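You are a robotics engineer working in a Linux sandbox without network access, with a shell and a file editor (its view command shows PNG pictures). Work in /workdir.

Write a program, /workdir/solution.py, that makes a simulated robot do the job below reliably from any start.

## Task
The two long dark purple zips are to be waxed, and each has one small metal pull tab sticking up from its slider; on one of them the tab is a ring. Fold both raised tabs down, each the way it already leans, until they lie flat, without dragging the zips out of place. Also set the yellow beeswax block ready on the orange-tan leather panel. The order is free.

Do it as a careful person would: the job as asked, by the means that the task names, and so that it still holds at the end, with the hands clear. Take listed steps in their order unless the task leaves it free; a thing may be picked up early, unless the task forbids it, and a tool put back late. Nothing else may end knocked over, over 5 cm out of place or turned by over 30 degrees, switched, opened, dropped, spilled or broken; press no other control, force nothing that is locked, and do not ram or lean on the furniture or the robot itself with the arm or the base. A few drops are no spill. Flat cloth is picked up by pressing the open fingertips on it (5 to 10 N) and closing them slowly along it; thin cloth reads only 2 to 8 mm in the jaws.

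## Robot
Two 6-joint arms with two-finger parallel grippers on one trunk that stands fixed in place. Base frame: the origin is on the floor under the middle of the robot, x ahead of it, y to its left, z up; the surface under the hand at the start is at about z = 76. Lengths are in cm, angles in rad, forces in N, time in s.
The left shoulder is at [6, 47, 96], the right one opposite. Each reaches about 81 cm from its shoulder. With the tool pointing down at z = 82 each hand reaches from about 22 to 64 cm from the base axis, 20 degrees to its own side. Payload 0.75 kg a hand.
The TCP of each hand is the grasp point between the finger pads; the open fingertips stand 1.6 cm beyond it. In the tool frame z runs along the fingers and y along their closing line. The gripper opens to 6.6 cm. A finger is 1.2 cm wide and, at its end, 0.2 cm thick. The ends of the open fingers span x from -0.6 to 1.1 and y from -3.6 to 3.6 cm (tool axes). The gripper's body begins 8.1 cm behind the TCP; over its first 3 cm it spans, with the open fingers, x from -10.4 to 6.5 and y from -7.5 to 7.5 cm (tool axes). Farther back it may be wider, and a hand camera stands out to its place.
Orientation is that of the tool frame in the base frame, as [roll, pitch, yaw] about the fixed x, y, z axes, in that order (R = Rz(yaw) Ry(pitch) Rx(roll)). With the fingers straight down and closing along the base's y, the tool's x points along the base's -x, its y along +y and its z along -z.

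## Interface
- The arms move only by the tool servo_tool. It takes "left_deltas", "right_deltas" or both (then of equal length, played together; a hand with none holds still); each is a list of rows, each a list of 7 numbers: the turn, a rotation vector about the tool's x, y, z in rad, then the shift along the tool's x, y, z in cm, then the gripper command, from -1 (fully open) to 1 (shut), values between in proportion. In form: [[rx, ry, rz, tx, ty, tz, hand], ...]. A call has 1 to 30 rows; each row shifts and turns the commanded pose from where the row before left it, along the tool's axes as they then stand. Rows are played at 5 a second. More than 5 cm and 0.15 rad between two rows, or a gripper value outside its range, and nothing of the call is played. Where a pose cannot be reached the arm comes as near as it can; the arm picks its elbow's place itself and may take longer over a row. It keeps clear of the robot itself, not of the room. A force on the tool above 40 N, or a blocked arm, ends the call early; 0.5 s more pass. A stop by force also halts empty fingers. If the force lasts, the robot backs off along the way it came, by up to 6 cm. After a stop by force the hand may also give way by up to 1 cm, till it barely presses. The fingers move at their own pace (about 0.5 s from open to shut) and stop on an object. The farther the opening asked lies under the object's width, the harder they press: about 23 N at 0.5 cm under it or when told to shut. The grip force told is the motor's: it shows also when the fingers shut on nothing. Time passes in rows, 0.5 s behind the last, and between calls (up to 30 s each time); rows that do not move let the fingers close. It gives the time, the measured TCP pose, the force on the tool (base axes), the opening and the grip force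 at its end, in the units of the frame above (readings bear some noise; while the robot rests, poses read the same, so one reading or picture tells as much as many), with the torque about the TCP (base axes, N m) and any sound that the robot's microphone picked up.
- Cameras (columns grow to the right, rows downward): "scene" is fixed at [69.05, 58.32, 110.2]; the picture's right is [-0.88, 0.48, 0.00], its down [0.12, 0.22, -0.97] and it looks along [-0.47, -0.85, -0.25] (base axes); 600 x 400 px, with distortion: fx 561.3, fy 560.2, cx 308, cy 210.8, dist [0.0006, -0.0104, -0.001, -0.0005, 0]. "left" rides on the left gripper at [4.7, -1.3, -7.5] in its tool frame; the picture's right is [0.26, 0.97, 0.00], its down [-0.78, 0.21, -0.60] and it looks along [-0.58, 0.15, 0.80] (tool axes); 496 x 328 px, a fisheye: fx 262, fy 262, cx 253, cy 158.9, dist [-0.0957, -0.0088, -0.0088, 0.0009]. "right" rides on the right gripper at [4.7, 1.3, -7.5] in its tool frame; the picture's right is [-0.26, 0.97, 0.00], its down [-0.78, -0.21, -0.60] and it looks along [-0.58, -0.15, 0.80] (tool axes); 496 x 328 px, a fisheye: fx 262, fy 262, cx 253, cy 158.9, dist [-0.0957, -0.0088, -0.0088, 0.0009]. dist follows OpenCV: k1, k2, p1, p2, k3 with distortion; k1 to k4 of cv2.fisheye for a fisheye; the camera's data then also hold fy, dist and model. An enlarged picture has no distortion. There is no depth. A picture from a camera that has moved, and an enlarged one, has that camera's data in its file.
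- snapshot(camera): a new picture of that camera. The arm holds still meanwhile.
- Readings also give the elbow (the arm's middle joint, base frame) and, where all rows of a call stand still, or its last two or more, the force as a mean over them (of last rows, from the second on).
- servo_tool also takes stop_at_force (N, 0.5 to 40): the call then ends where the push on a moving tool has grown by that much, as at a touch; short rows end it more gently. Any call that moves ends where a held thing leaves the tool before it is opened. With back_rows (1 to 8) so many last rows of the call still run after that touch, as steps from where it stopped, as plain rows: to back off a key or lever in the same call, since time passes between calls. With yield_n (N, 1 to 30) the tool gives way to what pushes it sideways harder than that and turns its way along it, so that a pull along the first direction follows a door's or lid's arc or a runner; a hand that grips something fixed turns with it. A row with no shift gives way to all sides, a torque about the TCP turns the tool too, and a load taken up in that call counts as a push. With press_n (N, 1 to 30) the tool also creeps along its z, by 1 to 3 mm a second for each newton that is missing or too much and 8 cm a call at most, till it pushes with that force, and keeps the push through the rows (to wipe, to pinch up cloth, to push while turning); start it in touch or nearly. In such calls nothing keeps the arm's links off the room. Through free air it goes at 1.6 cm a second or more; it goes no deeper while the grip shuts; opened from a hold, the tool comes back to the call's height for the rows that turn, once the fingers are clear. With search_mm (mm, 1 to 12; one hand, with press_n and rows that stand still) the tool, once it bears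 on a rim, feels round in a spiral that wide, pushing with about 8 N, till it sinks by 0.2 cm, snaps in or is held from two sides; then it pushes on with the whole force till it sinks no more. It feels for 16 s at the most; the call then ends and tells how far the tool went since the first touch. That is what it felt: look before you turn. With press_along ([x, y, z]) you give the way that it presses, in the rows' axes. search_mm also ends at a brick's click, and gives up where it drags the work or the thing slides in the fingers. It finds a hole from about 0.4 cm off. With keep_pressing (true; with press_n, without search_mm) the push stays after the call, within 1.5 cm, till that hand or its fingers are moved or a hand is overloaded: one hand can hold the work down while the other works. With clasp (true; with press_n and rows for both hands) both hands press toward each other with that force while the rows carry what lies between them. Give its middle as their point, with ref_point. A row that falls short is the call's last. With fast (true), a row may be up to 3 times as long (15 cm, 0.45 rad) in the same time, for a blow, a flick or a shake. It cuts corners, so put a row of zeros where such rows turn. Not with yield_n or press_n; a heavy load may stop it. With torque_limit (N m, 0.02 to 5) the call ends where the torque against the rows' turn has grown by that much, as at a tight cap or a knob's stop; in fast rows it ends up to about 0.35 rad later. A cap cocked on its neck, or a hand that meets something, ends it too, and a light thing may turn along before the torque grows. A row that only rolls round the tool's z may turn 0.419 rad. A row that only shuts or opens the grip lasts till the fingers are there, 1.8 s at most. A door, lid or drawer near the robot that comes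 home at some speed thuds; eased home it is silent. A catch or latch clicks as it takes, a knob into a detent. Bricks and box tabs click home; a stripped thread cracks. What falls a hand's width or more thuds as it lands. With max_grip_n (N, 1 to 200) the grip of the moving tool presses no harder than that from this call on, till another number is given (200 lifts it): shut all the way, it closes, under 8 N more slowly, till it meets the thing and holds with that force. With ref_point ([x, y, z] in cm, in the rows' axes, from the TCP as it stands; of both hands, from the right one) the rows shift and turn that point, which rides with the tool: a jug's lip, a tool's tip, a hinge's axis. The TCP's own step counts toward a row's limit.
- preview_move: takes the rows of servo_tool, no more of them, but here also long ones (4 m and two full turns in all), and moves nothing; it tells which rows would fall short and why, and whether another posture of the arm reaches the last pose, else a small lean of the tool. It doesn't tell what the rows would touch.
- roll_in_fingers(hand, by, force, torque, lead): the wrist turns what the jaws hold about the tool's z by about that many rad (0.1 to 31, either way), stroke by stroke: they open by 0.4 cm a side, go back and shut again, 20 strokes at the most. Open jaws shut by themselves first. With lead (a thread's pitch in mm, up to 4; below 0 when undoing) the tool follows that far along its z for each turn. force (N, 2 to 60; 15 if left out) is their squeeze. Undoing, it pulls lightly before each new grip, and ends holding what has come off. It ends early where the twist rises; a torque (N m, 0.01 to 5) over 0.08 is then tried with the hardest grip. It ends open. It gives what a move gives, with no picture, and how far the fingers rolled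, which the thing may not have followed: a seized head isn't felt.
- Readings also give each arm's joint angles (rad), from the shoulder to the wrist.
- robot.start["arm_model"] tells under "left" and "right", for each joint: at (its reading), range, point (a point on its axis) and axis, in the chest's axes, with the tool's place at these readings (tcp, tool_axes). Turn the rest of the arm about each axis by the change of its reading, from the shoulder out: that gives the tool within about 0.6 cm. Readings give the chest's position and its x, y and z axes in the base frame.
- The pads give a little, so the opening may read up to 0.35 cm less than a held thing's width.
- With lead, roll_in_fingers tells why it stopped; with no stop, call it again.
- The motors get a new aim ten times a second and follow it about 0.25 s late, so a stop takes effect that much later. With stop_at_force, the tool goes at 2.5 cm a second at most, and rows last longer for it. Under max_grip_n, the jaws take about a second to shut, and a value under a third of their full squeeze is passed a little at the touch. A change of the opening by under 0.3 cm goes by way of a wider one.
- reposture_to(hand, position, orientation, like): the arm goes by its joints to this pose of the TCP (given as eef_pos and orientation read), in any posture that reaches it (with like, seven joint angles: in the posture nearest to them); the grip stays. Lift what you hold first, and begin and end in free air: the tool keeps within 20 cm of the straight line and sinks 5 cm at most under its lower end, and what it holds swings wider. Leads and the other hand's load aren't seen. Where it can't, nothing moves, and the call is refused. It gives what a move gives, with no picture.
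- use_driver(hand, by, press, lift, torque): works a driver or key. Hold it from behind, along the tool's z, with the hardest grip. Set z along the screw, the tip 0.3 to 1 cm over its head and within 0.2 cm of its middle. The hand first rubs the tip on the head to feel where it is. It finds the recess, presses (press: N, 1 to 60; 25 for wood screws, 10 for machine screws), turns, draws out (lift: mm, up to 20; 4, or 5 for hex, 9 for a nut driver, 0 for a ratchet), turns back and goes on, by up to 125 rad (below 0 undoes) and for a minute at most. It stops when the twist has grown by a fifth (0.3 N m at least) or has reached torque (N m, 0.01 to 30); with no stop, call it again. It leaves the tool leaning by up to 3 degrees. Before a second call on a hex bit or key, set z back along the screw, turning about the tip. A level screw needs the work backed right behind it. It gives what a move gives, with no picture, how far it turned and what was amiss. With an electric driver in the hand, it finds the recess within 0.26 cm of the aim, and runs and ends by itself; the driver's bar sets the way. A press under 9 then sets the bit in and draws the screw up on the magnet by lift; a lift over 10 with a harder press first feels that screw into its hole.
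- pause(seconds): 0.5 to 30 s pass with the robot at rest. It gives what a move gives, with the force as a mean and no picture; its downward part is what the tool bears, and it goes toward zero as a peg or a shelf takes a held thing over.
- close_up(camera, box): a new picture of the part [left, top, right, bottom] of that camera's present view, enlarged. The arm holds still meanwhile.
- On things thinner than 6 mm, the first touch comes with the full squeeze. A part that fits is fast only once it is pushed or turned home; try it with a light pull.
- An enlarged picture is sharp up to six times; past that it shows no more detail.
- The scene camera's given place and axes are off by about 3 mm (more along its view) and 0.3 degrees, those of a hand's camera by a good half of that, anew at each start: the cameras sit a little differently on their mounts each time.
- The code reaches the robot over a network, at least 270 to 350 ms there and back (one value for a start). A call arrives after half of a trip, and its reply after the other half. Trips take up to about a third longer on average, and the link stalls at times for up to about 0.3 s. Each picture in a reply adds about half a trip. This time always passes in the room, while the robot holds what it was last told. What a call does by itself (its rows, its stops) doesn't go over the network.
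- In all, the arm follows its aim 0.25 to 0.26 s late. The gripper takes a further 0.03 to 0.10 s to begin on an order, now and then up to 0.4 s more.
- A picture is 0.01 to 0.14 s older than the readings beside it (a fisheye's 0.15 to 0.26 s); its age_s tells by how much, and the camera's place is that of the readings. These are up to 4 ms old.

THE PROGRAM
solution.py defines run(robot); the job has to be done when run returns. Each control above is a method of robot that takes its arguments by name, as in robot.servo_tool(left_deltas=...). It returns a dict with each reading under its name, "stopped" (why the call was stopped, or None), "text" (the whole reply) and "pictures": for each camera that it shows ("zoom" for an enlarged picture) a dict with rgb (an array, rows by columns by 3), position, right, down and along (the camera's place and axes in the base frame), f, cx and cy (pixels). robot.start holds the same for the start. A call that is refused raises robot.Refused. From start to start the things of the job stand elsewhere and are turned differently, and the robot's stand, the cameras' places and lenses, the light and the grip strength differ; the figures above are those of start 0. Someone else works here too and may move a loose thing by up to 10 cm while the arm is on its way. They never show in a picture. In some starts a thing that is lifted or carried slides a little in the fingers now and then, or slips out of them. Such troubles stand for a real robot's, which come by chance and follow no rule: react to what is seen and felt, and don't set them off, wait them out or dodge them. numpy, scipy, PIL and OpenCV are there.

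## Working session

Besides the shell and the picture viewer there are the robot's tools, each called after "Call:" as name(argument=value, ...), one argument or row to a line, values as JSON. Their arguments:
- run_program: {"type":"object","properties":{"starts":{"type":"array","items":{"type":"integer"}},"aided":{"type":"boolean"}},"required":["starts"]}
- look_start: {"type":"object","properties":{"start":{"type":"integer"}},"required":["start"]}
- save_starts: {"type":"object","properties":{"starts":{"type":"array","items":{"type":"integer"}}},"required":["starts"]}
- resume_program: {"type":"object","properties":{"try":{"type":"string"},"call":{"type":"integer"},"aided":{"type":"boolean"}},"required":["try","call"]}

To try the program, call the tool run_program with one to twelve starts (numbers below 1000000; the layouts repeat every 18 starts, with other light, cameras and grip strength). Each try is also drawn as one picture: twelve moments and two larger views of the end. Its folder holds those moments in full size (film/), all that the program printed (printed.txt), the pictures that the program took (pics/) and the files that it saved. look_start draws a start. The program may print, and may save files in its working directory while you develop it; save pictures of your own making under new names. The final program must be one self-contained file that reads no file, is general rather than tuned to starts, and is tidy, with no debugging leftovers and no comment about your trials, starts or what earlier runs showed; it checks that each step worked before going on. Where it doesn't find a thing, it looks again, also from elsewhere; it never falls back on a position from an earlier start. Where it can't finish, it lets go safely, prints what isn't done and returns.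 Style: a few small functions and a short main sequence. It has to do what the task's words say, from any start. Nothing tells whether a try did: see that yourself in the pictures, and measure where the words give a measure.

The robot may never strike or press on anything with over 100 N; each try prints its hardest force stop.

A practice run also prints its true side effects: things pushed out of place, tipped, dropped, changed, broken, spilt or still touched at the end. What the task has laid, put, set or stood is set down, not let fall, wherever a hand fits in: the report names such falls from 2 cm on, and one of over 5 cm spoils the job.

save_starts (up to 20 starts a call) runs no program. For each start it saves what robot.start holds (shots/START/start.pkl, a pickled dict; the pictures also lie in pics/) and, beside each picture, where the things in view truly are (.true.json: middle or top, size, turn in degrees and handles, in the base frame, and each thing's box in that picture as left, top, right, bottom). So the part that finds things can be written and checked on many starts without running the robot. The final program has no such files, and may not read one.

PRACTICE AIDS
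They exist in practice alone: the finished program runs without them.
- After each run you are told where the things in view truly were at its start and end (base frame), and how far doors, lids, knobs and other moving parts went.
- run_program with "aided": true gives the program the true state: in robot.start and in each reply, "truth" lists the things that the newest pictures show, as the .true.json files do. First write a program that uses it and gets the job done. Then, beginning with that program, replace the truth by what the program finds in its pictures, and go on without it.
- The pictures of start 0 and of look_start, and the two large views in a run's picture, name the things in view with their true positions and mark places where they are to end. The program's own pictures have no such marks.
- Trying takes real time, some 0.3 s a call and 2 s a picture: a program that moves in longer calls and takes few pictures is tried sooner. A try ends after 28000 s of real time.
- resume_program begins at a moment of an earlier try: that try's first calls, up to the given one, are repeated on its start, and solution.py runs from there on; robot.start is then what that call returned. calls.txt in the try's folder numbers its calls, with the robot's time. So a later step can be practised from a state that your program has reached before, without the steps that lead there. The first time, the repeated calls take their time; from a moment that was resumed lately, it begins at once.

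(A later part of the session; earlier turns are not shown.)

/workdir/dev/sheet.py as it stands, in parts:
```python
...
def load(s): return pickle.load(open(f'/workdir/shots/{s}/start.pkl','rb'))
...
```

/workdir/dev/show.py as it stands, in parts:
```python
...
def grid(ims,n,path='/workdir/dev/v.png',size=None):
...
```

Call:
run_program(
  starts=[19,24,34,43,28,8,9,12],
  aided=true,
)

```text
start 19: the program ran to its end; ended at 399 s after 249 calls; force stops 0; side effects: none; picture: runs/012_start19/film.png
truly, at the start (base frame, cm): zip pull middle [58.5, 6.4, 77.2], turned to 60.0 degrees (shut 0.0, open 165.0); zip pull middle [58.9, 13.7, 77.3], turned to 60.0 degrees (shut 0.0, open 165.0); beeswax block middle [46.6, 3.3, 77.0], turned -42.0 degrees; stiff leather panel middle [55.8, -8.8, 76.1], turned -36.0 degrees; zip pull middle [58.8, 16.6, 76.5], turned to -0.0 degrees (shut 0.0, open 165.0); zip pull middle [62.8, 19.7, 76.7], turned to -0.0 degrees (shut 0.0, open 165.0); stiff leather panel middle [38.5, -12.4, 76.1], turned -139.0 degrees; zip slider middle [63.6, 18.7, 76.4], slid to 0.0 (shut 0.0, open 31.7); zip tape middle [63.9, 18.5, 76.4], turned to 0.9 degrees (shut 0.0, open 100.0); zip slider middle [59.4, 13.2, 76.2], slid to -0.0 (shut 0.0, open 36.4); zip pull middle [66.5, 22.4, 76.5], turned to -0.0 degrees (shut 0.0, open 165.0); zip tape middle [61.1, 14.0, 76.1], turned to -0.0 degrees (shut 0.0, open 100.0); zip tape middle [58.4, 10.9, 76.4], turned to 0.0 degrees (shut 0.0, open 100.0); zip tape middle [60.5, 12.4, 76.3], turned to -0.0 degrees (shut 0.0, open 100.0); zip slider middle [67.0, 21.8, 76.2], slid to 0.0 (shut 0.0, open 44.4); zip tape middle [63.1, 14.5, 76.3], turned to 0.4 degrees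 (shut 0.0, open 100.0)
truly, at the end (base frame, cm): zip pull middle [59.0, 5.9, 76.5], turned to -0.0 degrees (shut 0.0, open 165.0); zip pull middle [58.7, 14.0, 76.5], turned to -0.0 degrees (shut 0.0, open 165.0); beeswax block middle [55.9, -9.5, 77.3], turned -128.0 degrees; stiff leather panel middle [55.8, -8.8, 76.1], turned -36.0 degrees; felt dauber middle [37.1, -25.1, 78.7], turned -135.0 degrees; nail brush middle [46.3, -34.3, 77.7], turned -45.0 degrees; stiff leather panel middle [38.5, -12.4, 76.1], turned -139.0 degrees; stiff leather panel middle [49.9, -23.7, 76.1], turned -130.0 degrees; empty bobbin middle [60.1, -31.8, 76.6], turned -55.0 degrees; zip pull middle [58.8, 16.6, 76.5], turned to -0.0 degrees (shut 0.0, open 165.0)
truly, parts that move: zip pull turns from 0 (shut) to 165 (open) degrees: 60 at the start, 1.1 to 60 on the way, 1.1 at the end; zip pull turns from 0 (shut) to 165 (open) degrees: 60 at the start, -0 to 60 on the way, -0 at the end; zip pull turns from 0 (shut) to 165 (open) degrees: -0 at the start, -0 to -0 on the way, -0 at the end; zip pull turns from 0 (shut) to 165 (open) degrees: -0 at the start, -0 to -0 on the way, -0 at the end; zip slider slides from 0 (shut) to 317 (open) mm: 0 at the start, 0 to 0 on the way, 0 at the end; zip tape turns from 0 (shut) to 100 (open) degrees: 0.9 at the start, 0.8 to 0.9 on the way, 0.8 at the end; zip slider slides from 0 (shut) to 364 (open) mm: -0 at the start, -0 to 0.5 on the way, 0.5 at the end; zip pull turns from 0 (shut) to 165 (open) degrees: -0 at the start, -0 to -0 on the way, -0 at the end
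find_zips  (59.35,9.56,-52)
raised_tabs  [(59.50,13.60,128) (58.79,6.89,-52)]
raised_tabs  []
Done: folding the two tabs flat.
locate ora (56.00,-9.40,54)
locate bee None
locate bee None
locate bee (46.40,3.80,138)
locate bee (47.10,3.80,141)
locate ora (56.00,-9.40,54)
locate bee (46.94,3.88,75)
locate ora None
locate bee (56.16,-9.01,54)
locate ora (55.69,-8.79,54)
Done: setting the beeswax on the panel.

start 24: the program ran to its end; ended at 376 s after 239 calls; force stops 0; side effects: none; picture: runs/012_start24/film.png
truly, at the start (base frame, cm): zip pull middle [58.5, 6.4, 77.2], turned to 60.0 degrees (shut 0.0, open 165.0); zip pull middle [58.9, 13.7, 77.3], turned to 60.0 degrees (shut 0.0, open 165.0); beeswax block middle [41.4, -2.9, 77.0], turned 135.0 degrees; stiff leather panel middle [52.0, -9.3, 76.1], turned 119.0 degrees; stiff leather panel middle [38.5, -12.4, 76.1], turned -139.0 degrees; felt dauber middle [37.1, -25.1, 78.7], turned -135.0 degrees; zip pull middle [58.8, 16.6, 76.5], turned to -0.0 degrees (shut 0.0, open 165.0); stiff leather panel middle [49.9, -23.7, 76.1], turned -130.0 degrees; zip tape middle [58.4, 10.9, 76.4], turned to 0.0 degrees (shut 0.0, open 100.0); zip slider middle [59.4, 13.2, 76.2], slid to -0.0 (shut 0.0, open 36.4); zip tape middle [60.5, 12.4, 76.3], turned to -0.0 degrees (shut 0.0, open 100.0); zip pull middle [62.8, 19.7, 76.7], turned to -0.0 degrees (shut 0.0, open 165.0); zip tape middle [61.1, 14.0, 76.1], turned to -0.0 degrees (shut 0.0, open 100.0); zip tape middle [57.8, 7.0, 76.2], turned to 0.0 degrees (shut 0.0, open 100.0); zip slider middle [58.1, 6.9, 76.2], slid to 0.0 (shut 0.0, open 31.2); zip slider middle [63.6, 18.7, 76.4], slid to 0.0 (shut 0.0, open 31.7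)
truly, at the end (base frame, cm): zip pull middle [58.9, 6.0, 76.5], turned to -0.0 degrees (shut 0.0, open 165.0); zip pull middle [58.6, 14.1, 76.5], turned to -0.0 degrees (shut 0.0, open 165.0); beeswax block middle [51.2, -10.1, 77.3], turned 29.0 degrees; stiff leather panel middle [52.0, -9.3, 76.1], turned 119.0 degrees; felt dauber middle [37.1, -25.1, 78.7], turned -135.0 degrees; nail brush middle [46.3, -34.3, 77.7], turned -45.0 degrees; stiff leather panel middle [38.5, -12.4, 76.1], turned -139.0 degrees; stiff leather panel middle [49.9, -23.7, 76.1], turned -130.0 degrees; empty bobbin middle [60.1, -31.8, 76.6], turned -55.0 degrees; zip pull middle [58.8, 16.6, 76.5], turned to -0.0 degrees (shut 0.0, open 165.0)
truly, parts that move: zip pull turns from 0 (shut) to 165 (open) degrees: 60 at the start, -0 to 60 on the way, -0 at the end; zip pull turns from 0 (shut) to 165 (open) degrees: 60 at the start, -0.1 to 60 on the way, -0 at the end; zip pull turns from 0 (shut) to 165 (open) degrees: -0 at the start, -0 to -0 on the way, -0 at the end; zip tape turns from 0 (shut) to 100 (open) degrees: 0 at the start, 0 to 0.3 on the way, 0 at the end; zip slider slides from 0 (shut) to 364 (open) mm: -0 at the start, -0 to -0 on the way, 0 at the end; zip tape turns from 0 (shut) to 100 (open) degrees: -0 at the start, -0 to 0.4 on the way, -0 at the end; zip pull turns from 0 (shut) to 165 (open) degrees: -0 at the start, -0 to -0 on the way, -0 at the end; zip tape turns from 0 (shut) to 100 (open) degrees: -0 at the start, -0 to -0 on the way, -0 at the end
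find_zips  (59.41,9.80,-50)
raised_tabs  [(59.01,13.80,130) (58.13,7.15,-50)]
raised_tabs  []
Done: folding the two tabs flat.
locate ora (51.80,-9.60,30)
locate bee None
locate bee (41.20,-2.20,135)
locate bee (41.04,-2.51,135)
locate ora (51.80,-9.60,30)
locate bee (40.89,-2.43,120)
locate ora None
locate bee (51.10,-9.68,30)
locate ora None
Done: setting the beeswax on the panel.

start 34: the program ran to its end; ended at 329 s after 193 calls; force stops 0; side effects: none; picture: runs/012_start34/film.png
truly, at the start (base frame, cm): zip pull middle [58.5, 6.4, 77.2], turned to 60.0 degrees (shut 0.0, open 165.0); zip pull middle [58.9, 13.7, 77.3], turned to 60.0 degrees (shut 0.0, open 165.0); beeswax block middle [43.2, -2.2, 77.0], turned -80.0 degrees; stiff leather panel middle [58.7, -19.5, 76.1], turned 48.0 degrees; stiff leather panel middle [38.5, -12.4, 76.1], turned -139.0 degrees; felt dauber middle [37.1, -25.1, 78.7], turned -135.0 degrees; stiff leather panel middle [49.9, -23.7, 76.1], turned -130.0 degrees; nail brush middle [46.3, -34.3, 77.7], turned -45.0 degrees; zip tape middle [57.8, 7.0, 76.2], turned to 0.0 degrees (shut 0.0, open 100.0); zip slider middle [58.1, 6.9, 76.2], slid to 0.0 (shut 0.0, open 31.2); zip tape middle [61.9, 2.6, 76.1], turned to 0.0 degrees (shut 0.0, open 100.0); zip tape middle [65.6, -2.1, 76.2], turned to -0.0 degrees (shut 0.0, open 100.0); zip tape middle [58.4, 10.9, 76.4], turned to 0.0 degrees (shut 0.0, open 100.0); zip tape middle [63.2, 6.0, 76.3], turned to -0.0 degrees (shut 0.0, open 100.0); empty bobbin middle [60.1, -31.8, 76.6], turned -55.0 degrees; empty bobbin middle [63.6, -28.3, 76.6], turned -95.0 degrees
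truly, at the end (base frame, cm): zip pull middle [58.9, 6.0, 76.5], turned to -0.0 degrees (shut 0.0, open 165.0); zip pull middle [58.7, 14.1, 76.5], turned to -0.0 degrees (shut 0.0, open 165.0); beeswax block middle [59.0, -21.7, 77.3], turned 149.0 degrees; stiff leather panel middle [58.7, -19.5, 76.1], turned 48.0 degrees; felt dauber middle [37.1, -25.1, 78.7], turned -135.0 degrees; nail brush middle [46.3, -34.3, 77.7], turned -45.0 degrees; stiff leather panel middle [49.9, -23.7, 76.1], turned -130.0 degrees; stiff leather panel middle [38.5, -12.4, 76.1], turned -139.0 degrees; empty bobbin middle [60.1, -31.8, 76.6], turned -55.0 degrees; empty bobbin middle [63.6, -28.3, 76.6], turned -95.0 degrees
truly, parts that move: zip pull turns from 0 (shut) to 165 (open) degrees: 60 at the start, 0.3 to 60 on the way, 0.3 at the end; zip pull turns from 0 (shut) to 165 (open) degrees: 60 at the start, -0.1 to 60 on the way, -0 at the end; zip tape turns from 0 (shut) to 100 (open) degrees: 0 at the start, -0.3 to 0 on the way, 0 at the end; zip slider slides from 0 (shut) to 312 (open) mm: 0 at the start, 0 to 1 on the way, 1 at the end; zip tape turns from 0 (shut) to 100 (open) degrees: 0 at the start, 0 to 0.2 on the way, 0.2 at the end; zip tape turns from 0 (shut) to 100 (open) degrees: -0 at the start, -0 to -0 on the way, -0 at the end; zip tape turns from 0 (shut) to 100 (open) degrees: 0 at the start, 0 to 0.2 on the way, 0.2 at the end; zip tape turns from 0 (shut) to 100 (open) degrees: -0 at the start, -0.2 to -0 on the way, -0.2 at the end
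find_zips  (59.50,9.58,-54)
raised_tabs  [(59.20,12.76,126) (58.40,6.14,-54)]
raised_tabs  []
Done: folding the two tabs flat.
locate ora (58.60,-21.40,138)
locate bee None
locate bee (42.00,-2.60,99)
locate bee (43.79,-2.06,99)
locate ora None
locate bee (58.68,-21.94,147)
locate ora None
Done: setting the beeswax on the panel.

start 43: the program ran to its end; ended at 304 s after 177 calls; force stops 0; side effects: none; picture: runs/012_start43/film.png
truly, at the start (base frame, cm): zip pull middle [58.5, 6.4, 77.2], turned to 60.0 degrees (shut 0.0, open 165.0); zip pull middle [58.9, 13.7, 77.3], turned to 60.0 degrees (shut 0.0, open 165.0); beeswax block middle [45.8, -4.3, 77.0], turned 62.0 degrees; stiff leather panel middle [55.9, -11.0, 76.1], turned -79.0 degrees; stiff leather panel middle [38.5, -12.4, 76.1], turned -139.0 degrees; felt dauber middle [37.1, -25.1, 78.7], turned -135.0 degrees; stiff leather panel middle [49.9, -23.7, 76.1], turned -130.0 degrees; nail brush middle [46.3, -34.3, 77.7], turned -45.0 degrees; zip pull middle [58.8, 16.6, 76.5], turned to -0.0 degrees (shut 0.0, open 165.0); zip tape middle [58.4, 11.0, 76.4], turned to 0.0 degrees (shut 0.0, open 100.0); zip tape middle [57.8, 7.1, 76.2], turned to 0.0 degrees (shut 0.0, open 100.0); zip slider middle [59.3, 13.2, 76.2], slid to -0.0 (shut 0.0, open 36.4); zip slider middle [58.1, 6.9, 76.2], slid to 0.0 (shut 0.0, open 31.2); zip tape middle [60.5, 12.4, 76.3], turned to -0.0 degrees (shut 0.0, open 100.0); empty bobbin middle [60.1, -31.8, 76.6], turned -55.0 degrees; zip tape middle [61.9, 2.6, 76.1], turned to 0.0 degrees (shut 0.0, open 100.0)
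truly, at the end (base frame, cm): zip pull middle [59.0, 5.9, 76.5], turned to -0.0 degrees (shut 0.0, open 165.0); zip pull middle [58.7, 14.0, 76.5], turned to -0.0 degrees (shut 0.0, open 165.0); beeswax block middle [56.7, -11.6, 77.3], turned 12.0 degrees; stiff leather panel middle [55.9, -11.0, 76.1], turned -79.0 degrees; felt dauber middle [37.1, -25.1, 78.7], turned -135.0 degrees; nail brush middle [46.3, -34.3, 77.7], turned -45.0 degrees; stiff leather panel middle [38.5, -12.4, 76.1], turned -139.0 degrees; stiff leather panel middle [49.9, -23.7, 76.1], turned -130.0 degrees; empty bobbin middle [60.1, -31.8, 76.6], turned -55.0 degrees; zip pull middle [58.8, 16.6, 76.5], turned to -0.0 degrees (shut 0.0, open 165.0)
truly, parts that move: zip pull turns from 0 (shut) to 165 (open) degrees: 60 at the start, -0 to 60 on the way, -0 at the end; zip pull turns from 0 (shut) to 165 (open) degrees: 60 at the start, -0 to 60 on the way, -0 at the end; zip pull turns from 0 (shut) to 165 (open) degrees: -0 at the start, -0 to -0 on the way, -0 at the end; zip tape turns from 0 (shut) to 100 (open) degrees: 0 at the start, 0 to 0.3 on the way, 0.1 at the end; zip tape turns from 0 (shut) to 100 (open) degrees: 0 at the start, -0.9 to 0 on the way, 0 at the end; zip slider slides from 0 (shut) to 364 (open) mm: -0 at the start, -0 to 0.6 on the way, 0.5 at the end; zip slider slides from 0 (shut) to 312 (open) mm: 0 at the start, 0 to 1.8 on the way, 1.8 at the end; zip tape turns from 0 (shut) to 100 (open) degrees: -0 at the start, -0 to 0.3 on the way, -0 at the end
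find_zips  (59.21,9.14,-47)
raised_tabs  [(57.89,7.15,-47) (59.02,13.69,133)]
raised_tabs  []
Done: folding the two tabs flat.
locate ora (56.40,-11.20,12)
locate bee (46.00,-4.60,63)
locate bee (45.46,-4.52,63)
locate ora None
locate bee (56.79,-11.20,12)
locate ora None
Done: setting the beeswax on the panel.

start 28: the program ran to its end; ended at 284 s after 177 calls; force stops 0; side effects: none; picture: runs/012_start28/film.png
truly, at the start (base frame, cm): zip pull middle [36.9, -4.1, 77.2], turned to 60.0 degrees (shut 0.0, open 165.0); zip pull middle [32.0, 1.3, 77.3], turned to 60.0 degrees (shut 0.0, open 165.0); beeswax block middle [32.9, -16.9, 77.0], turned 2.0 degrees; stiff leather panel middle [50.0, -18.0, 76.1], turned -67.0 degrees; zip pull middle [30.5, 8.3, 76.7], turned to -0.0 degrees (shut 0.0, open 165.0); zip slider middle [31.8, 8.2, 76.4], slid to 0.0 (shut 0.0, open 31.7); zip pull middle [29.8, 3.3, 76.5], turned to -0.0 degrees (shut 0.0, open 165.0); zip tape middle [32.1, 8.3, 76.4], turned to 0.9 degrees (shut 0.0, open 100.0); zip pull middle [31.2, 12.9, 76.5], turned to -0.0 degrees (shut 0.0, open 165.0); zip pull middle [35.0, 4.8, 76.5], turned to -0.0 degrees (shut 0.0, open 165.0); zip tape middle [34.4, 4.8, 76.3], turned to 0.4 degrees (shut 0.0, open 100.0); zip slider middle [32.0, 12.8, 76.2], slid to 0.0 (shut 0.0, open 44.4); zip tape middle [33.3, 3.1, 76.1], turned to -0.0 degrees (shut 0.0, open 100.0); zip slider middle [32.6, 1.3, 76.2], slid to -0.0 (shut 0.0, open 36.4); zip tape middle [33.1, 12.7, 76.1], turned to 0.3 degrees (shut 0.0, open 100.0); zip tape middle [34.0, 1.5, 76.3], turned to -0.0 degrees (shut 0.0, open 100.0)
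truly, at the end (base frame, cm): zip pull middle [37.3, -4.1, 76.5], turned to -0.0 degrees (shut 0.0, open 165.0); zip pull middle [31.5, 1.4, 76.5], turned to -0.0 degrees (shut 0.0, open 165.0); beeswax block middle [49.7, -18.8, 77.3], turned 25.0 degrees; stiff leather panel middle [50.0, -18.0, 76.1], turned -67.0 degrees; thread cone middle [35.3, 37.3, 80.8], turned 105.0 degrees; linen thread roll middle [35.4, 29.5, 77.9], turned -92.0 degrees; thread cone middle [43.0, 37.0, 80.8], turned -93.0 degrees; stiff leather panel middle [36.0, -31.5, 76.1], turned -94.0 degrees; linen thread roll middle [35.3, 23.8, 77.7], turned -102.0 degrees; thread end middle [33.5, 22.3, 76.0]; thread spool middle [43.2, 29.7, 77.7], turned -96.0 degrees; printed needle cork middle [34.5, 18.9, 77.5], turned 64.0 degrees; thread end middle [41.4, 25.7, 77.1]; sewing needle middle [39.2, 19.8, 78.5], turned 57.0 degrees; plain needle cork middle [41.7, 25.0, 77.4], turned 52.0 degrees; felt dauber middle [44.0, -41.5, 78.7], turned -90.0 degrees
truly, parts that move: zip pull turns from 0 (shut) to 165 (open) degrees: 60 at the start, -0.1 to 60 on the way, -0 at the end; zip pull turns from 0 (shut) to 165 (open) degrees: 60 at the start, 10 to 60 on the way, 10 at the end; zip pull turns from 0 (shut) to 165 (open) degrees: -0 at the start, -0 to -0 on the way, -0 at the end; zip slider slides from 0 (shut) to 317 (open) mm: 0 at the start, 0 to 0 on the way, 0 at the end; zip pull turns from 0 (shut) to 165 (open) degrees: -0 at the start, -0 to -0 on the way, -0 at the end; zip tape turns from 0 (shut) to 100 (open) degrees: 0.9 at the start, 0.8 to 0.9 on the way, 0.8 at the end; zip pull turns from 0 (shut) to 165 (open) degrees: -0 at the start, -0 to -0 on the way, -0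 at the end; zip pull turns from 0 (shut) to 165 (open) degrees: -0 at the start, -0 to -0 on the way, -0 at the end
find_zips  (35.75,-3.08,-1)
raised_tabs  [(36.66,-3.85,-1) (32.82,1.59,179)]
raised_tabs  []
Done: folding the two tabs flat.
locate ora (49.60,-18.80,24)
locate bee (32.20,-18.00,0)
locate bee (32.90,-16.68,0)
locate ora None
locate bee (49.83,-18.96,27)
locate ora (49.97,-18.43,24)
Done: setting the beeswax on the panel.

start 8: the program ran to its end; ended at 282 s after 177 calls; force stops 0; side effects: none; picture: runs/012_start8/film.png
truly, at the start (base frame, cm): zip pull middle [36.9, 0.9, 77.2], turned to 60.0 degrees (shut 0.0, open 165.0); zip pull middle [32.0, 6.3, 77.3], turned to 60.0 degrees (shut 0.0, open 165.0); beeswax block middle [39.4, -14.4, 77.0], turned -148.0 degrees; stiff leather panel middle [48.6, -15.1, 76.1], turned 158.0 degrees; sewing needle middle [39.6, 23.9, 78.7], turned 56.0 degrees; sewing needle middle [39.4, 23.4, 78.1], turned 56.0 degrees; sewing needle middle [38.9, 22.9, 77.9], turned 57.0 degrees; sewing needle middle [39.5, 24.2, 78.0], turned 56.0 degrees; sewing needle middle [39.0, 23.8, 77.4], turned 57.0 degrees; printed needle cork middle [34.5, 23.9, 77.5], turned 64.0 degrees; sewing needle middle [39.4, 25.2, 77.7], turned 57.0 degrees; zip tape middle [38.8, 17.5, 76.1], turned to -0.4 degrees (shut 0.0, open 100.0); zip tape middle [36.2, 21.0, 76.1], turned to -0.0 degrees (shut 0.0, open 100.0); zip tape middle [39.2, 15.5, 76.1], turned to -0.0 degrees (shut 0.0, open 100.0); zip tape middle [33.1, 17.7, 76.1], turned to 0.3 degrees (shut 0.0, open 100.0); zip pull middle [31.2, 17.9, 76.5], turned to -0.0 degrees (shut 0.0, open 165.0)
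truly, at the end (base frame, cm): zip pull middle [37.4, 0.8, 76.5], turned to -0.0 degrees (shut 0.0, open 165.0); zip pull middle [31.5, 6.3, 76.5], turned to -0.0 degrees (shut 0.0, open 165.0); beeswax block middle [47.5, -16.0, 77.3], turned -110.0 degrees; stiff leather panel middle [48.6, -15.1, 76.1], turned 158.0 degrees; thread cone middle [35.3, 42.3, 80.8], turned 105.0 degrees; linen thread roll middle [35.4, 34.5, 77.9], turned -92.0 degrees; linen thread roll middle [35.3, 28.8, 77.7], turned -102.0 degrees; thread cone middle [43.0, 42.0, 80.8], turned -93.0 degrees; printed needle cork middle [34.5, 23.9, 77.5], turned 64.0 degrees; thread end middle [33.5, 27.3, 76.0]; clear cone sleeve middle [43.0, 42.0, 80.1], turned -93.0 degrees; sewing needle middle [39.6, 23.9, 78.7], turned 56.0 degrees; sewing needle middle [39.4, 25.2, 77.7], turned 57.0 degrees; sewing needle middle [39.5, 24.2, 78.0], turned 56.0 degrees; sewing needle middle [39.4, 23.4, 78.1], turned 56.0 degrees; plain needle cork middle [41.7, 30.0, 77.4], turned 52.0 degrees
truly, parts that move: zip pull turns from 0 (shut) to 165 (open) degrees: 60 at the start, 0.8 to 60 on the way, 0.8 at the end; zip pull turns from 0 (shut) to 165 (open) degrees: 60 at the start, -0 to 60 on the way, -0 at the end; zip tape turns from 0 (shut) to 100 (open) degrees: -0.4 at the start, -0.4 to -0.4 on the way, -0.4 at the end; zip tape turns from 0 (shut) to 100 (open) degrees: -0 at the start, -0 to -0 on the way, -0 at the end; zip tape turns from 0 (shut) to 100 (open) degrees: -0 at the start, -0 to -0 on the way, -0 at the end; zip tape turns from 0 (shut) to 100 (open) degrees: 0.3 at the start, 0.3 to 0.3 on the way, 0.3 at the end; zip pull turns from 0 (shut) to 165 (open) degrees: -0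 at the start, -0 to -0 on the way, -0 at the end; zip tape turns from 0 (shut) to 100 (open) degrees: 0 at the start, 0 to 0.4 on the way, 0.4 at the end
find_zips  (33.61,3.37,-4)
raised_tabs  [(36.35,0.75,-4) (32.54,6.16,176)]
raised_tabs  []
Done: folding the two tabs flat.
locate ora (47.80,-15.60,69)
locate bee (38.20,-15.00,33)
locate bee (39.52,-13.99,30)
locate ora None
locate bee (47.80,-15.44,69)
locate ora (48.96,-14.74,66)
Done: setting the beeswax on the panel.

start 9: the program ran to its end; ended at 356 s after 227 calls; force stops 0; side effects: none; picture: runs/012_start9/film.png
truly, at the start (base frame, cm): zip pull middle [36.9, 0.9, 77.2], turned to 60.0 degrees (shut 0.0, open 165.0); zip pull middle [32.0, 6.3, 77.3], turned to 60.0 degrees (shut 0.0, open 165.0); beeswax block middle [38.8, -9.7, 77.0], turned -80.0 degrees; stiff leather panel middle [47.8, -11.7, 76.1], turned -165.0 degrees; zip tape middle [38.0, 12.6, 76.2], turned to -0.4 degrees (shut 0.0, open 100.0); zip tape middle [39.2, 15.5, 76.1], turned to -0.0 degrees (shut 0.0, open 100.0); zip tape middle [40.9, 9.0, 76.2], turned to -0.5 degrees (shut 0.0, open 100.0); zip pull middle [35.0, 9.8, 76.5], turned to -0.0 degrees (shut 0.0, open 165.0); open-end jacket zip middle [44.1, 12.1, 76.3], turned -90.0 degrees; zip slider middle [35.9, 9.7, 76.2], slid to 0.0 (shut 0.0, open 38.2); zip tape middle [38.8, 17.5, 76.1], turned to -0.4 degrees (shut 0.0, open 100.0); sewing needle middle [39.6, 23.9, 78.7], turned 56.0 degrees; zip tape middle [39.0, 7.7, 76.1], turned to 0.1 degrees (shut 0.0, open 100.0); zip tape middle [34.4, 9.8, 76.3], turned to 0.4 degrees (shut 0.0, open 100.0); sewing needle middle [38.9, 22.9, 77.9], turned 57.0 degrees; sewing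 needle middle [39.4, 23.4, 78.1], turned 56.0 degrees
truly, at the end (base frame, cm): zip pull middle [37.4, 0.9, 76.5], turned to -0.0 degrees (shut 0.0, open 165.0); zip pull middle [31.5, 6.4, 76.5], turned to -0.0 degrees (shut 0.0, open 165.0); beeswax block middle [48.0, -12.0, 77.3], turned -76.0 degrees; stiff leather panel middle [47.8, -11.7, 76.1], turned -165.0 degrees; thread cone middle [35.3, 42.3, 80.8], turned 105.0 degrees; linen thread roll middle [35.4, 34.5, 77.9], turned -92.0 degrees; linen thread roll middle [35.3, 28.8, 77.7], turned -102.0 degrees; printed needle cork middle [34.5, 23.9, 77.5], turned 64.0 degrees; thread end middle [33.5, 27.3, 76.0]; sewing needle middle [39.2, 24.8, 78.5], turned 57.0 degrees; thread cone middle [43.0, 42.0, 80.8], turned -93.0 degrees; sewing needle middle [39.6, 23.9, 78.7], turned 56.0 degrees; clear cone sleeve middle [43.0, 42.0, 80.1], turned -93.0 degrees; sewing needle middle [39.5, 24.2, 78.0], turned 56.0 degrees; sewing needle middle [39.4, 23.4, 78.1], turned 56.0 degrees; plain needle cork middle [41.7, 30.0, 77.4], turned 52.0 degrees
truly, parts that move: zip pull turns from 0 (shut) to 165 (open) degrees: 60 at the start, -0.1 to 60 on the way, -0.1 at the end; zip pull turns from 0 (shut) to 165 (open) degrees: 60 at the start, -0 to 60 on the way, -0 at the end; zip tape turns from 0 (shut) to 100 (open) degrees: -0.4 at the start, -0.4 to -0.3 on the way, -0.3 at the end; zip tape turns from 0 (shut) to 100 (open) degrees: -0 at the start, -0 to -0 on the way, -0 at the end; zip tape turns from 0 (shut) to 100 (open) degrees: -0.5 at the start, -0.5 to -0.1 on the way, -0.1 at the end; zip pull turns from 0 (shut) to 165 (open) degrees: -0 at the start, -0 to -0 on the way, -0 at the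 end; zip slider slides from 0 (shut) to 382 (open) mm: 0 at the start, 0 to 0 on the way, 0 at the end; zip tape turns from 0 (shut) to 100 (open) degrees: -0.4 at the start, -0.4 to -0.4 on the way, -0.4 at the end
find_zips  (32.32,4.86,-6)
raised_tabs  [(36.49,1.04,-6) (32.54,6.36,174)]
raised_tabs  []
Done: folding the two tabs flat.
locate ora (46.60,-11.40,105)
locate bee (37.00,-9.40,102)
locate bee (39.26,-10.18,99)
locate bee (39.26,-10.26,99)
locate ora None
locate bee (46.68,-11.24,108)
locate ora (48.37,-12.50,105)
locate ora None
locate bee (48.45,-12.42,105)
locate ora (48.31,-12.56,105)
Done: setting the beeswax on the panel.

start 12: the program ran to its end; ended at 293 s after 173 calls; force stops 0; side effects: none; picture: runs/012_start12/film.png
truly, at the start (base frame, cm): zip pull middle [36.9, 0.9, 77.2], turned to 60.0 degrees (shut 0.0, open 165.0); zip pull middle [32.0, 6.3, 77.3], turned to 60.0 degrees (shut 0.0, open 165.0); beeswax block middle [33.4, -13.2, 77.0], turned -106.0 degrees; stiff leather panel middle [41.9, -13.7, 76.1], turned -172.0 degrees; stiff leather panel middle [36.0, -26.5, 76.1], turned -94.0 degrees; zip pull middle [30.5, 13.3, 76.7], turned to -0.0 degrees (shut 0.0, open 165.0); zip pull middle [31.2, 17.9, 76.5], turned to -0.0 degrees (shut 0.0, open 165.0); zip slider middle [31.8, 13.2, 76.4], slid to 0.0 (shut 0.0, open 31.7); zip tape middle [32.1, 13.3, 76.4], turned to 0.9 degrees (shut 0.0, open 100.0); sewing needle middle [39.6, 23.9, 78.7], turned 56.0 degrees; printed needle cork middle [34.5, 23.9, 77.5], turned 64.0 degrees; zip slider middle [32.0, 17.8, 76.2], slid to 0.0 (shut 0.0, open 44.4); zip tape middle [33.1, 17.7, 76.1], turned to 0.3 degrees (shut 0.0, open 100.0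); sewing needle middle [38.9, 22.9, 77.9], turned 57.0 degrees; zip pull middle [30.5, 21.0, 76.5], turned to -0.0 degrees (shut 0.0, open 165.0); sewing needle middle [39.4, 23.4, 78.1], turned 56.0 degrees
truly, at the end (base frame, cm): zip pull middle [37.4, 0.8, 76.5], turned to -0.0 degrees (shut 0.0, open 165.0); zip pull middle [31.5, 6.4, 76.5], turned to -0.0 degrees (shut 0.0, open 165.0); beeswax block middle [42.0, -13.1, 77.3], turned -84.0 degrees; stiff leather panel middle [41.9, -13.7, 76.1], turned -172.0 degrees; thread cone middle [35.3, 42.3, 80.8], turned 105.0 degrees; linen thread roll middle [35.4, 34.5, 77.9], turned -92.0 degrees; linen thread roll middle [35.3, 28.8, 77.7], turned -102.0 degrees; thread cone middle [43.0, 42.0, 80.8], turned -93.0 degrees; printed needle cork middle [34.5, 23.9, 77.5], turned 64.0 degrees; sewing needle middle [39.2, 24.8, 78.5], turned 57.0 degrees; thread end middle [33.5, 27.3, 76.0]; clear cone sleeve middle [43.0, 42.0, 80.1], turned -93.0 degrees; stiff leather panel middle [36.0, -26.5, 76.1], turned -94.0 degrees; sewing needle middle [39.6, 23.9, 78.7], turned 56.0 degrees; sewing needle middle [39.4, 25.2, 77.7], turned 57.0 degrees; sewing needle middle [39.5, 24.2, 78.0], turned 56.0 degrees
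truly, parts that move: zip pull turns from 0 (shut) to 165 (open) degrees: 60 at the start, -0 to 60 on the way, -0 at the end; zip pull turns from 0 (shut) to 165 (open) degrees: 60 at the start, -0 to 60 on the way, -0 at the end; zip pull turns from 0 (shut) to 165 (open) degrees: -0 at the start, -0 to -0 on the way, -0 at the end; zip pull turns from 0 (shut) to 165 (open) degrees: -0 at the start, -0 to -0 on the way, -0 at the end; zip slider slides from 0 (shut) to 317 (open) mm: 0 at the start, 0 to 0 on the way, 0 at the end; zip tape turns from 0 (shut) to 100 (open) degrees: 0.9 at the start, 0.8 to 0.9 on the way, 0.8 at the end; zip slider slides from 0 (shut) to 444 (open) mm: 0 at the start, 0 to 0 on the way, 0 at the end; zip tape turns from 0 (shut) to 100 (open) degrees: 0.3 at the start, 0.3 to 0.3 on the way, 0.3 at the end
find_zips  (34.70,4.05,-5)
raised_tabs  [(36.39,0.98,-5) (32.39,6.49,175)]
raised_tabs  []
Done: folding the two tabs flat.
locate ora (42.00,-13.40,99)
locate bee (33.40,-12.80,75)
locate bee (33.24,-13.50,78)
locate ora None
locate bee (41.61,-13.40,99)
locate ora (41.51,-14.38,99)
Done: setting the beeswax on the panel.
```

```bash
cd /workdir; awk '/>> fold/,/<< fold/' runs/012_start28/trace.txt | grep -A14 -B5 "<< glide" | cut -c1-200; echo; for s in 19 24 34 43 28 8 9 12; do echo == $s; grep -B12 "<< transfer" runs/012_start$s/trace.txt | grep -v "^[<>]" | cut -c1-150 | tail -9 | head -7; done
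```

```text
93 r [37.22 -3.81 77.56] [ 0.16  0.08 -0.31] [-11.7, -15.1, 3.6] 0.0  [('zip p', 47.5, [36.4, -4.1, 76.5])]
94 r [37.35 -3.85 77.21] [ 0.2   0.08 -0.21] [-10.8, -14.9, 3.7] 0.0  [('zip p', 34.4, [36.4, -4.1, 76.5])]
95 r [37.7  -3.73 76.97] [ 0.08 -0.03 -0.18] [-10.6, -14.9, 2.8] 0.0  [('zip p', 21.4, [36.4, -4.1, 76.5])]
96 r [37.95 -3.79 76.97] [-0.04 -0.06 -0.45] [-3.5, -3.1, 4.2] 0.0  [('zip p', 18.1, [36.4, -4.1, 76.5])]
97 r [38.02 -3.75 76.85] [-0.14 -0.14 -0.6 ] [0.4, 2.0, 5.4] 0.0  [('zip p', 14.6, [36.4, -4.1, 76.5])]
<< glide None
>> press
98 r [37.93 -3.88 76.39] [-0.14 -0.13 -0.54] [-8.2, -9.8, 4.2] 0.0  [('zip p', -0.0, [36.4, -4.1, 76.5])]
99 r [37.94 -3.88 76.37] [-0.25 -0.26 -0.98] [-8.2, -10.1, 6.7] 0.0  [('zip p', -0.1, [36.4, -4.1, 76.5])]
100 r [37.94 -3.87 76.36] [-0.31 -0.36 -1.27] [1.1, 1.1, 11.2] 0.0  [('zip p', -0.1, [36.4, -4.1, 76.5])]
101 r [37.95 -3.87 76.35] [-0.38 -0.44 -1.56] [-7.5, -9.9, 12.3] 0.0  [('zip p', -0.2, [36.4, -4.1, 76.4])]
<< press None
103 r [38.41 -3.29 78.63] [0.28 0.52 2.27] [2.8, 3.6, -7.5] 0.0  [('zip p', -0.0, [36.4, -4.1, 76.5])]
104 r [38.72 -2.97 87.98] [-0.02  0.2   2.2 ] [0.0, -0.5, -8.0] 0.0  
108 r [ 28.44 -33.56 102.07] [-0.44 -0.29  0.33] [9.8, 6.8, 2.8] 6.6  
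<< fold None
>> fold
112 l [36.34  1.66 92.2 ] [-0.1  -0.11 -0.2 ] [-16.7, 26.2, -6.1] 0.0  
114 l [36.17  1.32 84.24] [ 0.09  0.22 -0.99] [4.0, -5.8, 5.5] 0.0  
>> glide
--
132 l [32.3   1.53 77.74] [-0.2   0.23 -0.73] [3.4, -6.2, 4.5] 0.0  [('zip p', 60.0, [32.4, 1.3, 76.5])]
134 l [32.23  1.56 77.53] [-0.26  0.25 -0.8 ] [4.0, -5.2, 5.0] 0.0  [('zip p', 60.0, [32.4, 1.3, 76.5]), ('zip p', -0.0, [31.1, 3.2, 76.5])]
135 l [32.09  1.5  77.28] [-0.28  0.34 -0.8 ] [3.5, -5.1, 6.5] 0.0  [('zip p', 59.1, [32.4, 1.3, 76.5]), ('zip p', -0.0, [31.1, 3.2, 76.5])]
136 l [31.96  1.56 76.99] [-0.32  0.36 -0.75] [4.2, -5.3, 5.3] 0.0  [('zip p', 42.3, [32.4, 1.3, 76.5]), ('zip p', -0.0, [31.1, 3.2, 76.5])]
137 l [31.7   1.81 76.56] [-0.28  0.15 -0.54] [5.2, -7.4, 3.2] 0.0  [('zip p', 10.0, [32.4, 1.3, 76.5]), ('zip p', -0.0, [31.1, 3.2, 76.5])]
<< glide None
>> press
138 l [31.67  1.85 76.39] [-0.33  0.25 -0.83] [4.6, -5.8, 6.9] 0.0  [('zip p', -0.0, [32.4, 1.4, 76.5]), ('zip p', -0.0, [31.1, 3.2, 76.5])]
139 l [31.67  1.84 76.38] [-0.38  0.36 -1.12] [2.3, -4.9, 8.7] 0.0  [('zip p', -0.0, [32.4, 1.4, 76.5]), ('zip p', -0.0, [31.1, 3.2, 76.5])]
140 l [31.66  1.84 76.38] [-0.42  0.46 -1.42] [-7.7, 15.9, 8.6] 0.0  [('zip p', -0.0, [32.4, 1.4, 76.5]), ('zip p', -0.0, [31.1, 3.2, 76.5])]
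<< press None
141 l [32.06  0.95 79.47] [ 0.14 -0.4   1.62] [6.7, -10.3, -4.8] 0.0  [('zip p', -0.0, [32.4, 1.4, 76.5])]
143 l [32.03  0.86 88.75] [ 0.17 -0.31  1.74] [-1.2, 2.4, -8.5] 0.0  
147 l [ 28.06  33.4  102.22] [-0.06  0.42  0.18] [10.2, -7.4, 4.6] 6.6  
<< fold None

== 19
373 r [55.57 -9.52 77.22] [ 0.2  -0.34 -0.42] [-12.5, -7.7, 3.8] 3.89  [('beesw', -127.0, [55.8, -9.6, 77.3])]
374 r [55.69 -9.49 77.19] [-0.05 -0.47 -0.97] [-6.5, -3.4, 5.5] 3.89  [('beesw', -128.0, [55.9, -9.5, 77.3])]
375 r [55.69 -9.5  77.19] [-0.13 -0.51 -1.27] [0.6, -0.1, 9.1] 3.89  [('beesw', -127.0, [55.9, -9.5, 77.3])]
376 r [55.69 -9.48 77.18] [-0.21 -0.58 -1.56] [-9.4, -6.5, 8.0] 3.89  [('beesw', -128.0, [55.9, -9.5, 77.3])]
377 r [55.67 -9.48 77.18] [ 0.12 -0.37 -0.35] [-12.4, -8.3, 3.8] 3.89  [('beesw', -128.0, [55.9, -9.5, 77.3])]
380 r [55.68 -9.53 77.17] [ 0.11 -0.33 -0.34] [0.1, -1.1, 0.7] 6.6  [('beesw', -128.0, [55.9, -9.5, 77.3])]
381 r [56.4  -8.97 80.67] [ 0.71 -0.01  2.27] [6.8, 2.9, -8.6] 6.6  
== 24
351 r [51.73 -9.68 77.19] [-0.07 -0.23 -0.7 ] [-9.6, -7.4, 2.6] 3.89  [('beesw', 29.0, [51.3, -10.0, 77.5])]
352 r [51.73 -9.69 77.18] [-0.14 -0.28 -0.99] [0.9, 0.8, 8.2] 3.89  [('beesw', 29.0, [51.3, -10.0, 77.5])]
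353 r [51.74 -9.68 77.18] [-0.22 -0.35 -1.29] [-15.6, -13.5, 6.7] 3.89  [('beesw', 29.0, [51.3, -10.0, 77.5])]
354 r [51.74 -9.69 77.17] [-0.29 -0.4  -1.58] [-0.3, 1.2, 10.5] 3.89  [('beesw', 29.0, [51.3, -10.0, 77.5])]
355 r [51.74 -9.69 77.16] [-0.01 -0.16 -0.37] [9.2, 7.9, 5.7] 3.89  [('beesw', 29.0, [51.3, -10.0, 77.5])]
357 r [51.73 -9.7  77.14] [-0.01 -0.15 -0.35] [-5.2, -4.6, 2.2] 6.59  [('beesw', 29.0, [51.2, -10.1, 77.3])]
358 r [52.46 -9.18 80.55] [0.46 0.36 2.33] [3.6, 2.0, -8.9] 6.59  
== 34
302 r [ 58.38 -21.61  76.86] [-0.17 -0.31 -0.63] [-10.9, -5.7, 4.8] 3.89  [('beesw', 149.0, [58.8, -21.6, 77.5])]
304 r [ 58.41 -21.62  76.85] [-0.3  -0.36 -0.99] [-13.2, -7.3, 7.1] 3.89  [('beesw', 149.0, [58.9, -21.6, 77.5])]
305 r [ 58.42 -21.61  76.85] [-0.4  -0.42 -1.29] [-2.6, -1.4, 9.0] 3.89  [('beesw', 149.0, [58.9, -21.6, 77.5])]
306 r [ 58.45 -21.61  76.83] [-0.51 -0.47 -1.57] [-3.3, -0.6, 10.6] 3.89  [('beesw', 149.0, [58.9, -21.6, 77.5])]
307 r [ 58.42 -21.63  76.86] [-0.15 -0.26 -0.4 ] [-16.0, -8.7, 2.7] 3.89  [('beesw', 149.0, [58.9, -21.6, 77.5])]
309 r [ 58.39 -21.6   76.81] [-0.12 -0.29 -0.35] [-2.5, -1.3, 3.9] 6.59  [('beesw', 149.0, [59.0, -21.7, 77.3])]
310 r [ 59.29 -21.07  80.4 ] [ 0.38 -0.05  2.15] [19.8, 12.6, -5.2] 6.59  [('beesw', 149.0, [59.0, -21.7, 77.3])]
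== 43
278 r [ 56.39 -11.31  77.2 ] [-0.24 -0.44 -0.83] [12.8, 9.9, 7.5] 3.88  [('beesw', 12.0, [56.8, -11.5, 77.4])]
280 r [ 56.38 -11.31  77.19] [-0.3  -0.5  -1.12] [2.7, 3.7, 8.3] 3.88  [('beesw', 12.0, [56.8, -11.5, 77.4])]
281 r [ 56.42 -11.28  77.16] [-0.4  -0.59 -1.38] [-5.7, -4.0, 6.7] 3.88  [('beesw', 12.0, [56.8, -11.5, 77.3])]
282 r [ 56.39 -11.31  77.16] [-0.45 -0.63 -1.68] [3.2, 1.5, 10.7] 3.88  [('beesw', 12.0, [56.8, -11.5, 77.3])]
283 r [ 56.36 -11.39  77.16] [-0.14 -0.31 -0.48] [-10.6, -9.6, 3.0] 3.88  [('beesw', 12.0, [56.7, -11.6, 77.3])]
285 r [ 56.19 -11.43  77.1 ] [ 0.02 -0.28 -0.42] [-7.9, -5.3, 2.8] 6.57  [('beesw', 12.0, [56.7, -11.6, 77.3])]
286 r [ 56.96 -10.93  80.36] [0.46 0.21 2.41] [10.2, 9.5, -7.6] 6.57  [('beesw', 12.0, [56.7, -11.6, 77.3])]
== 28
260 r [ 49.63 -18.72  76.91] [-0.2  -0.04 -0.43] [0.1, -0.2, 3.9] 3.89  [('beesw', 25.0, [49.7, -18.7, 77.4])]
261 r [ 49.62 -18.74  76.8 ] [-0.35 -0.13 -0.89] [-10.5, -7.1, 6.2] 3.89  [('beesw', 25.0, [49.7, -18.8, 77.3])]
262 r [ 49.61 -18.74  76.77] [-0.43 -0.2  -1.16] [-10.4, -6.4, 8.8] 3.89  [('beesw', 25.0, [49.7, -18.8, 77.3])]
263 r [ 49.62 -18.74  76.77] [-0.53 -0.26 -1.46] [0.7, 0.9, 13.0] 3.89  [('beesw', 25.0, [49.7, -18.8, 77.3])]
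264 r [ 49.61 -18.74  76.78] [-0.17 -0.03 -0.26] [-1.0, -0.8, 3.0] 3.89  [('beesw', 25.0, [49.7, -18.8, 77.3])]
266 r [ 49.46 -18.81  76.76] [-0.03  0.04 -0.24] [-10.4, -7.5, 2.2] 6.6  [('beesw', 25.0, [49.7, -18.8, 77.3])]
268 r [ 50.59 -18.    80.91] [0.36 0.22 1.72] [10.2, 5.9, -4.8] 6.6  
== 8
257 r [ 47.77 -15.68  76.75] [-0.29 -0.23 -0.67] [-2.0, -2.1, 4.7] 3.89  [('beesw', -110.0, [47.5, -16.0, 77.3])]
258 r [ 47.76 -15.68  76.75] [-0.37 -0.29 -1.  ] [7.6, 4.2, 8.0] 3.89  [('beesw', -110.0, [47.5, -16.0, 77.3])]
259 r [ 47.75 -15.69  76.72] [-0.45 -0.34 -1.27] [-1.7, -1.4, 9.7] 3.89  [('beesw', -110.0, [47.5, -16.0, 77.3])]
260 r [ 47.75 -15.69  76.72] [-0.54 -0.41 -1.57] [2.2, 2.3, 11.4] 3.89  [('beesw', -110.0, [47.5, -16.0, 77.3])]
261 r [ 47.74 -15.69  76.72] [-0.19 -0.16 -0.36] [5.0, 3.1, 4.4] 3.89  [('beesw', -110.0, [47.5, -16.0, 77.3])]
263 r [ 47.68 -15.71  76.69] [-0.13 -0.14 -0.33] [3.5, 2.7, 2.2] 6.6  [('beesw', -110.0, [47.5, -16.0, 77.3])]
265 r [ 48.6  -15.12  80.87] [0.39 0.29 1.59] [3.7, 4.6, -7.0] 6.6  
== 9
328 r [ 48.12 -12.68  76.3 ] [-0.26 -0.14 -0.55] [-15.7, -12.5, 4.5] 3.89  [('beesw', -76.0, [47.9, -12.0, 77.3])]
329 r [ 48.13 -12.67  76.29] [-0.39 -0.25 -0.99] [-10.8, -9.0, 8.6] 3.89  [('beesw', -76.0, [47.9, -12.0, 77.3])]
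330 r [ 48.15 -12.66  76.27] [-0.49 -0.33 -1.27] [4.0, 3.1, 12.6] 3.89  [('beesw', -76.0, [47.9, -12.0, 77.3])]
331 r [ 48.15 -12.66  76.27] [-0.57 -0.4  -1.57] [-18.1, -14.3, 13.9] 3.89  [('beesw', -76.0, [47.9, -12.0, 77.3])]
332 r [ 48.16 -12.65  76.28] [-0.26 -0.14 -0.37] [-14.4, -11.6, 4.3] 3.89  [('beesw', -76.0, [48.0, -12.0, 77.3])]
334 r [ 48.11 -12.64  76.13] [-0.21 -0.15 -0.22] [-11.5, -12.4, 2.0] 6.6  [('beesw', -76.0, [48.0, -12.0, 77.3])]
336 r [ 48.95 -11.74  80.07] [0.32 0.07 1.93] [12.0, 8.9, -5.4] 6.6  [('beesw', -76.0, [48.0, -12.0, 77.3])]
== 12
265 r [ 41.99 -13.52  76.85] [-0.28 -0.23 -0.65] [-8.7, -8.0, 4.4] 3.89  [('beesw', -83.0, [42.0, -13.1, 77.3])]
266 r [ 41.99 -13.52  76.84] [-0.37 -0.32 -0.99] [-4.7, -4.0, 8.6] 3.89  [('beesw', -83.0, [42.0, -13.1, 77.3])]
267 r [ 42.02 -13.51  76.82] [-0.48 -0.41 -1.27] [2.7, 2.8, 13.9] 3.89  [('beesw', -83.0, [42.0, -13.1, 77.3])]
268 r [ 42.02 -13.51  76.82] [-0.57 -0.49 -1.57] [-5.4, -5.4, 14.2] 3.89  [('beesw', -83.0, [42.0, -13.1, 77.3])]
269 r [ 41.95 -13.52  76.83] [-0.19 -0.16 -0.37] [-12.0, -12.2, 3.3] 3.89  [('beesw', -83.0, [42.0, -13.1, 77.3])]
271 r [ 42.   -13.57  76.82] [-0.23 -0.12 -0.36] [-10.4, -11.4, 2.7] 6.6  [('beesw', -84.0, [42.0, -13.1, 77.3])]
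273 r [ 43.02 -12.57  81.03] [0.12 0.24 1.55] [12.8, 13.2, -5.2] 6.6  
```

```bash
cd /workdir; cat dev/show.py; cat > dev/loc_views.py <<'E'
import pickle,sys,numpy as np
sys.path.insert(0,'dev')
from show import grid
ims=[]
for r in sys.argv[1:]:
    L=[e for e in pickle.load(open(f'runs/{r}/log.pkl','rb')) if 'thing' in e]
    v=[e for e in L if 'tcp' in e['view']][-1]
    ims.append(v['view']['rgb'])
grid(ims,3,size=(496,328))
E
python dev/loc_views.py 012_start{19,24,34,43,28,8,9,12} 011_start1
```

```text
import cv2,numpy as np
def grid(ims,n,path='/workdir/dev/v.png',size=None):
    ims=[np.clip(i,0,255).astype(np.uint8) for i in ims]
    ims=[cv2.cvtColor(i,cv2.COLOR_GRAY2RGB) if i.ndim==2 else i for i in ims]
    if size: ims=[cv2.resize(i,(size,int(size*i.shape[0]/i.shape[1])),interpolation=cv2.INTER_AREA) for i in ims]
    H=max(i.shape[0] for i in ims); W=max(i.shape[1] for i in ims)
    ims=[cv2.copyMakeBorder(np.ascontiguousarray(i),0,H-i.shape[0]+2,0,W-i.shape[1]+2,0) for i in ims]
    while len(ims)%n: ims.append(np.zeros_like(ims[0]))
    cv2.imwrite(path,np.vstack([np.hstack(ims[i:i+n]) for i in range(0,len(ims),n)])[...,::-1])Traceback (most recent call last):
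  File "/workdir/dev/loc_views.py", line 9, in <module>
    grid(ims,3,size=(496,328))
    ~~~~^^^^^^^^^^^^^^^^^^^^^^
  File "/workdir/dev/show.py", line 5, in grid
    if size: ims=[cv2.resize(i,(size,int(size*i.shape[0]/i.shape[1])),interpolation=cv2.INTER_AREA) for i in ims]
                                         ~~~~~~~~~~~~~~~^~~~~~~~~~~
TypeError: unsupported operand type(s) for /: 'tuple' and 'int'
```

```bash
cd /workdir; sed -i 's/size=(496,328)/size=440/' dev/loc_views.py; python dev/loc_views.py 012_start{19,24,34,43,28,8,9,12} 011_start1
```

```text
(no output)
```

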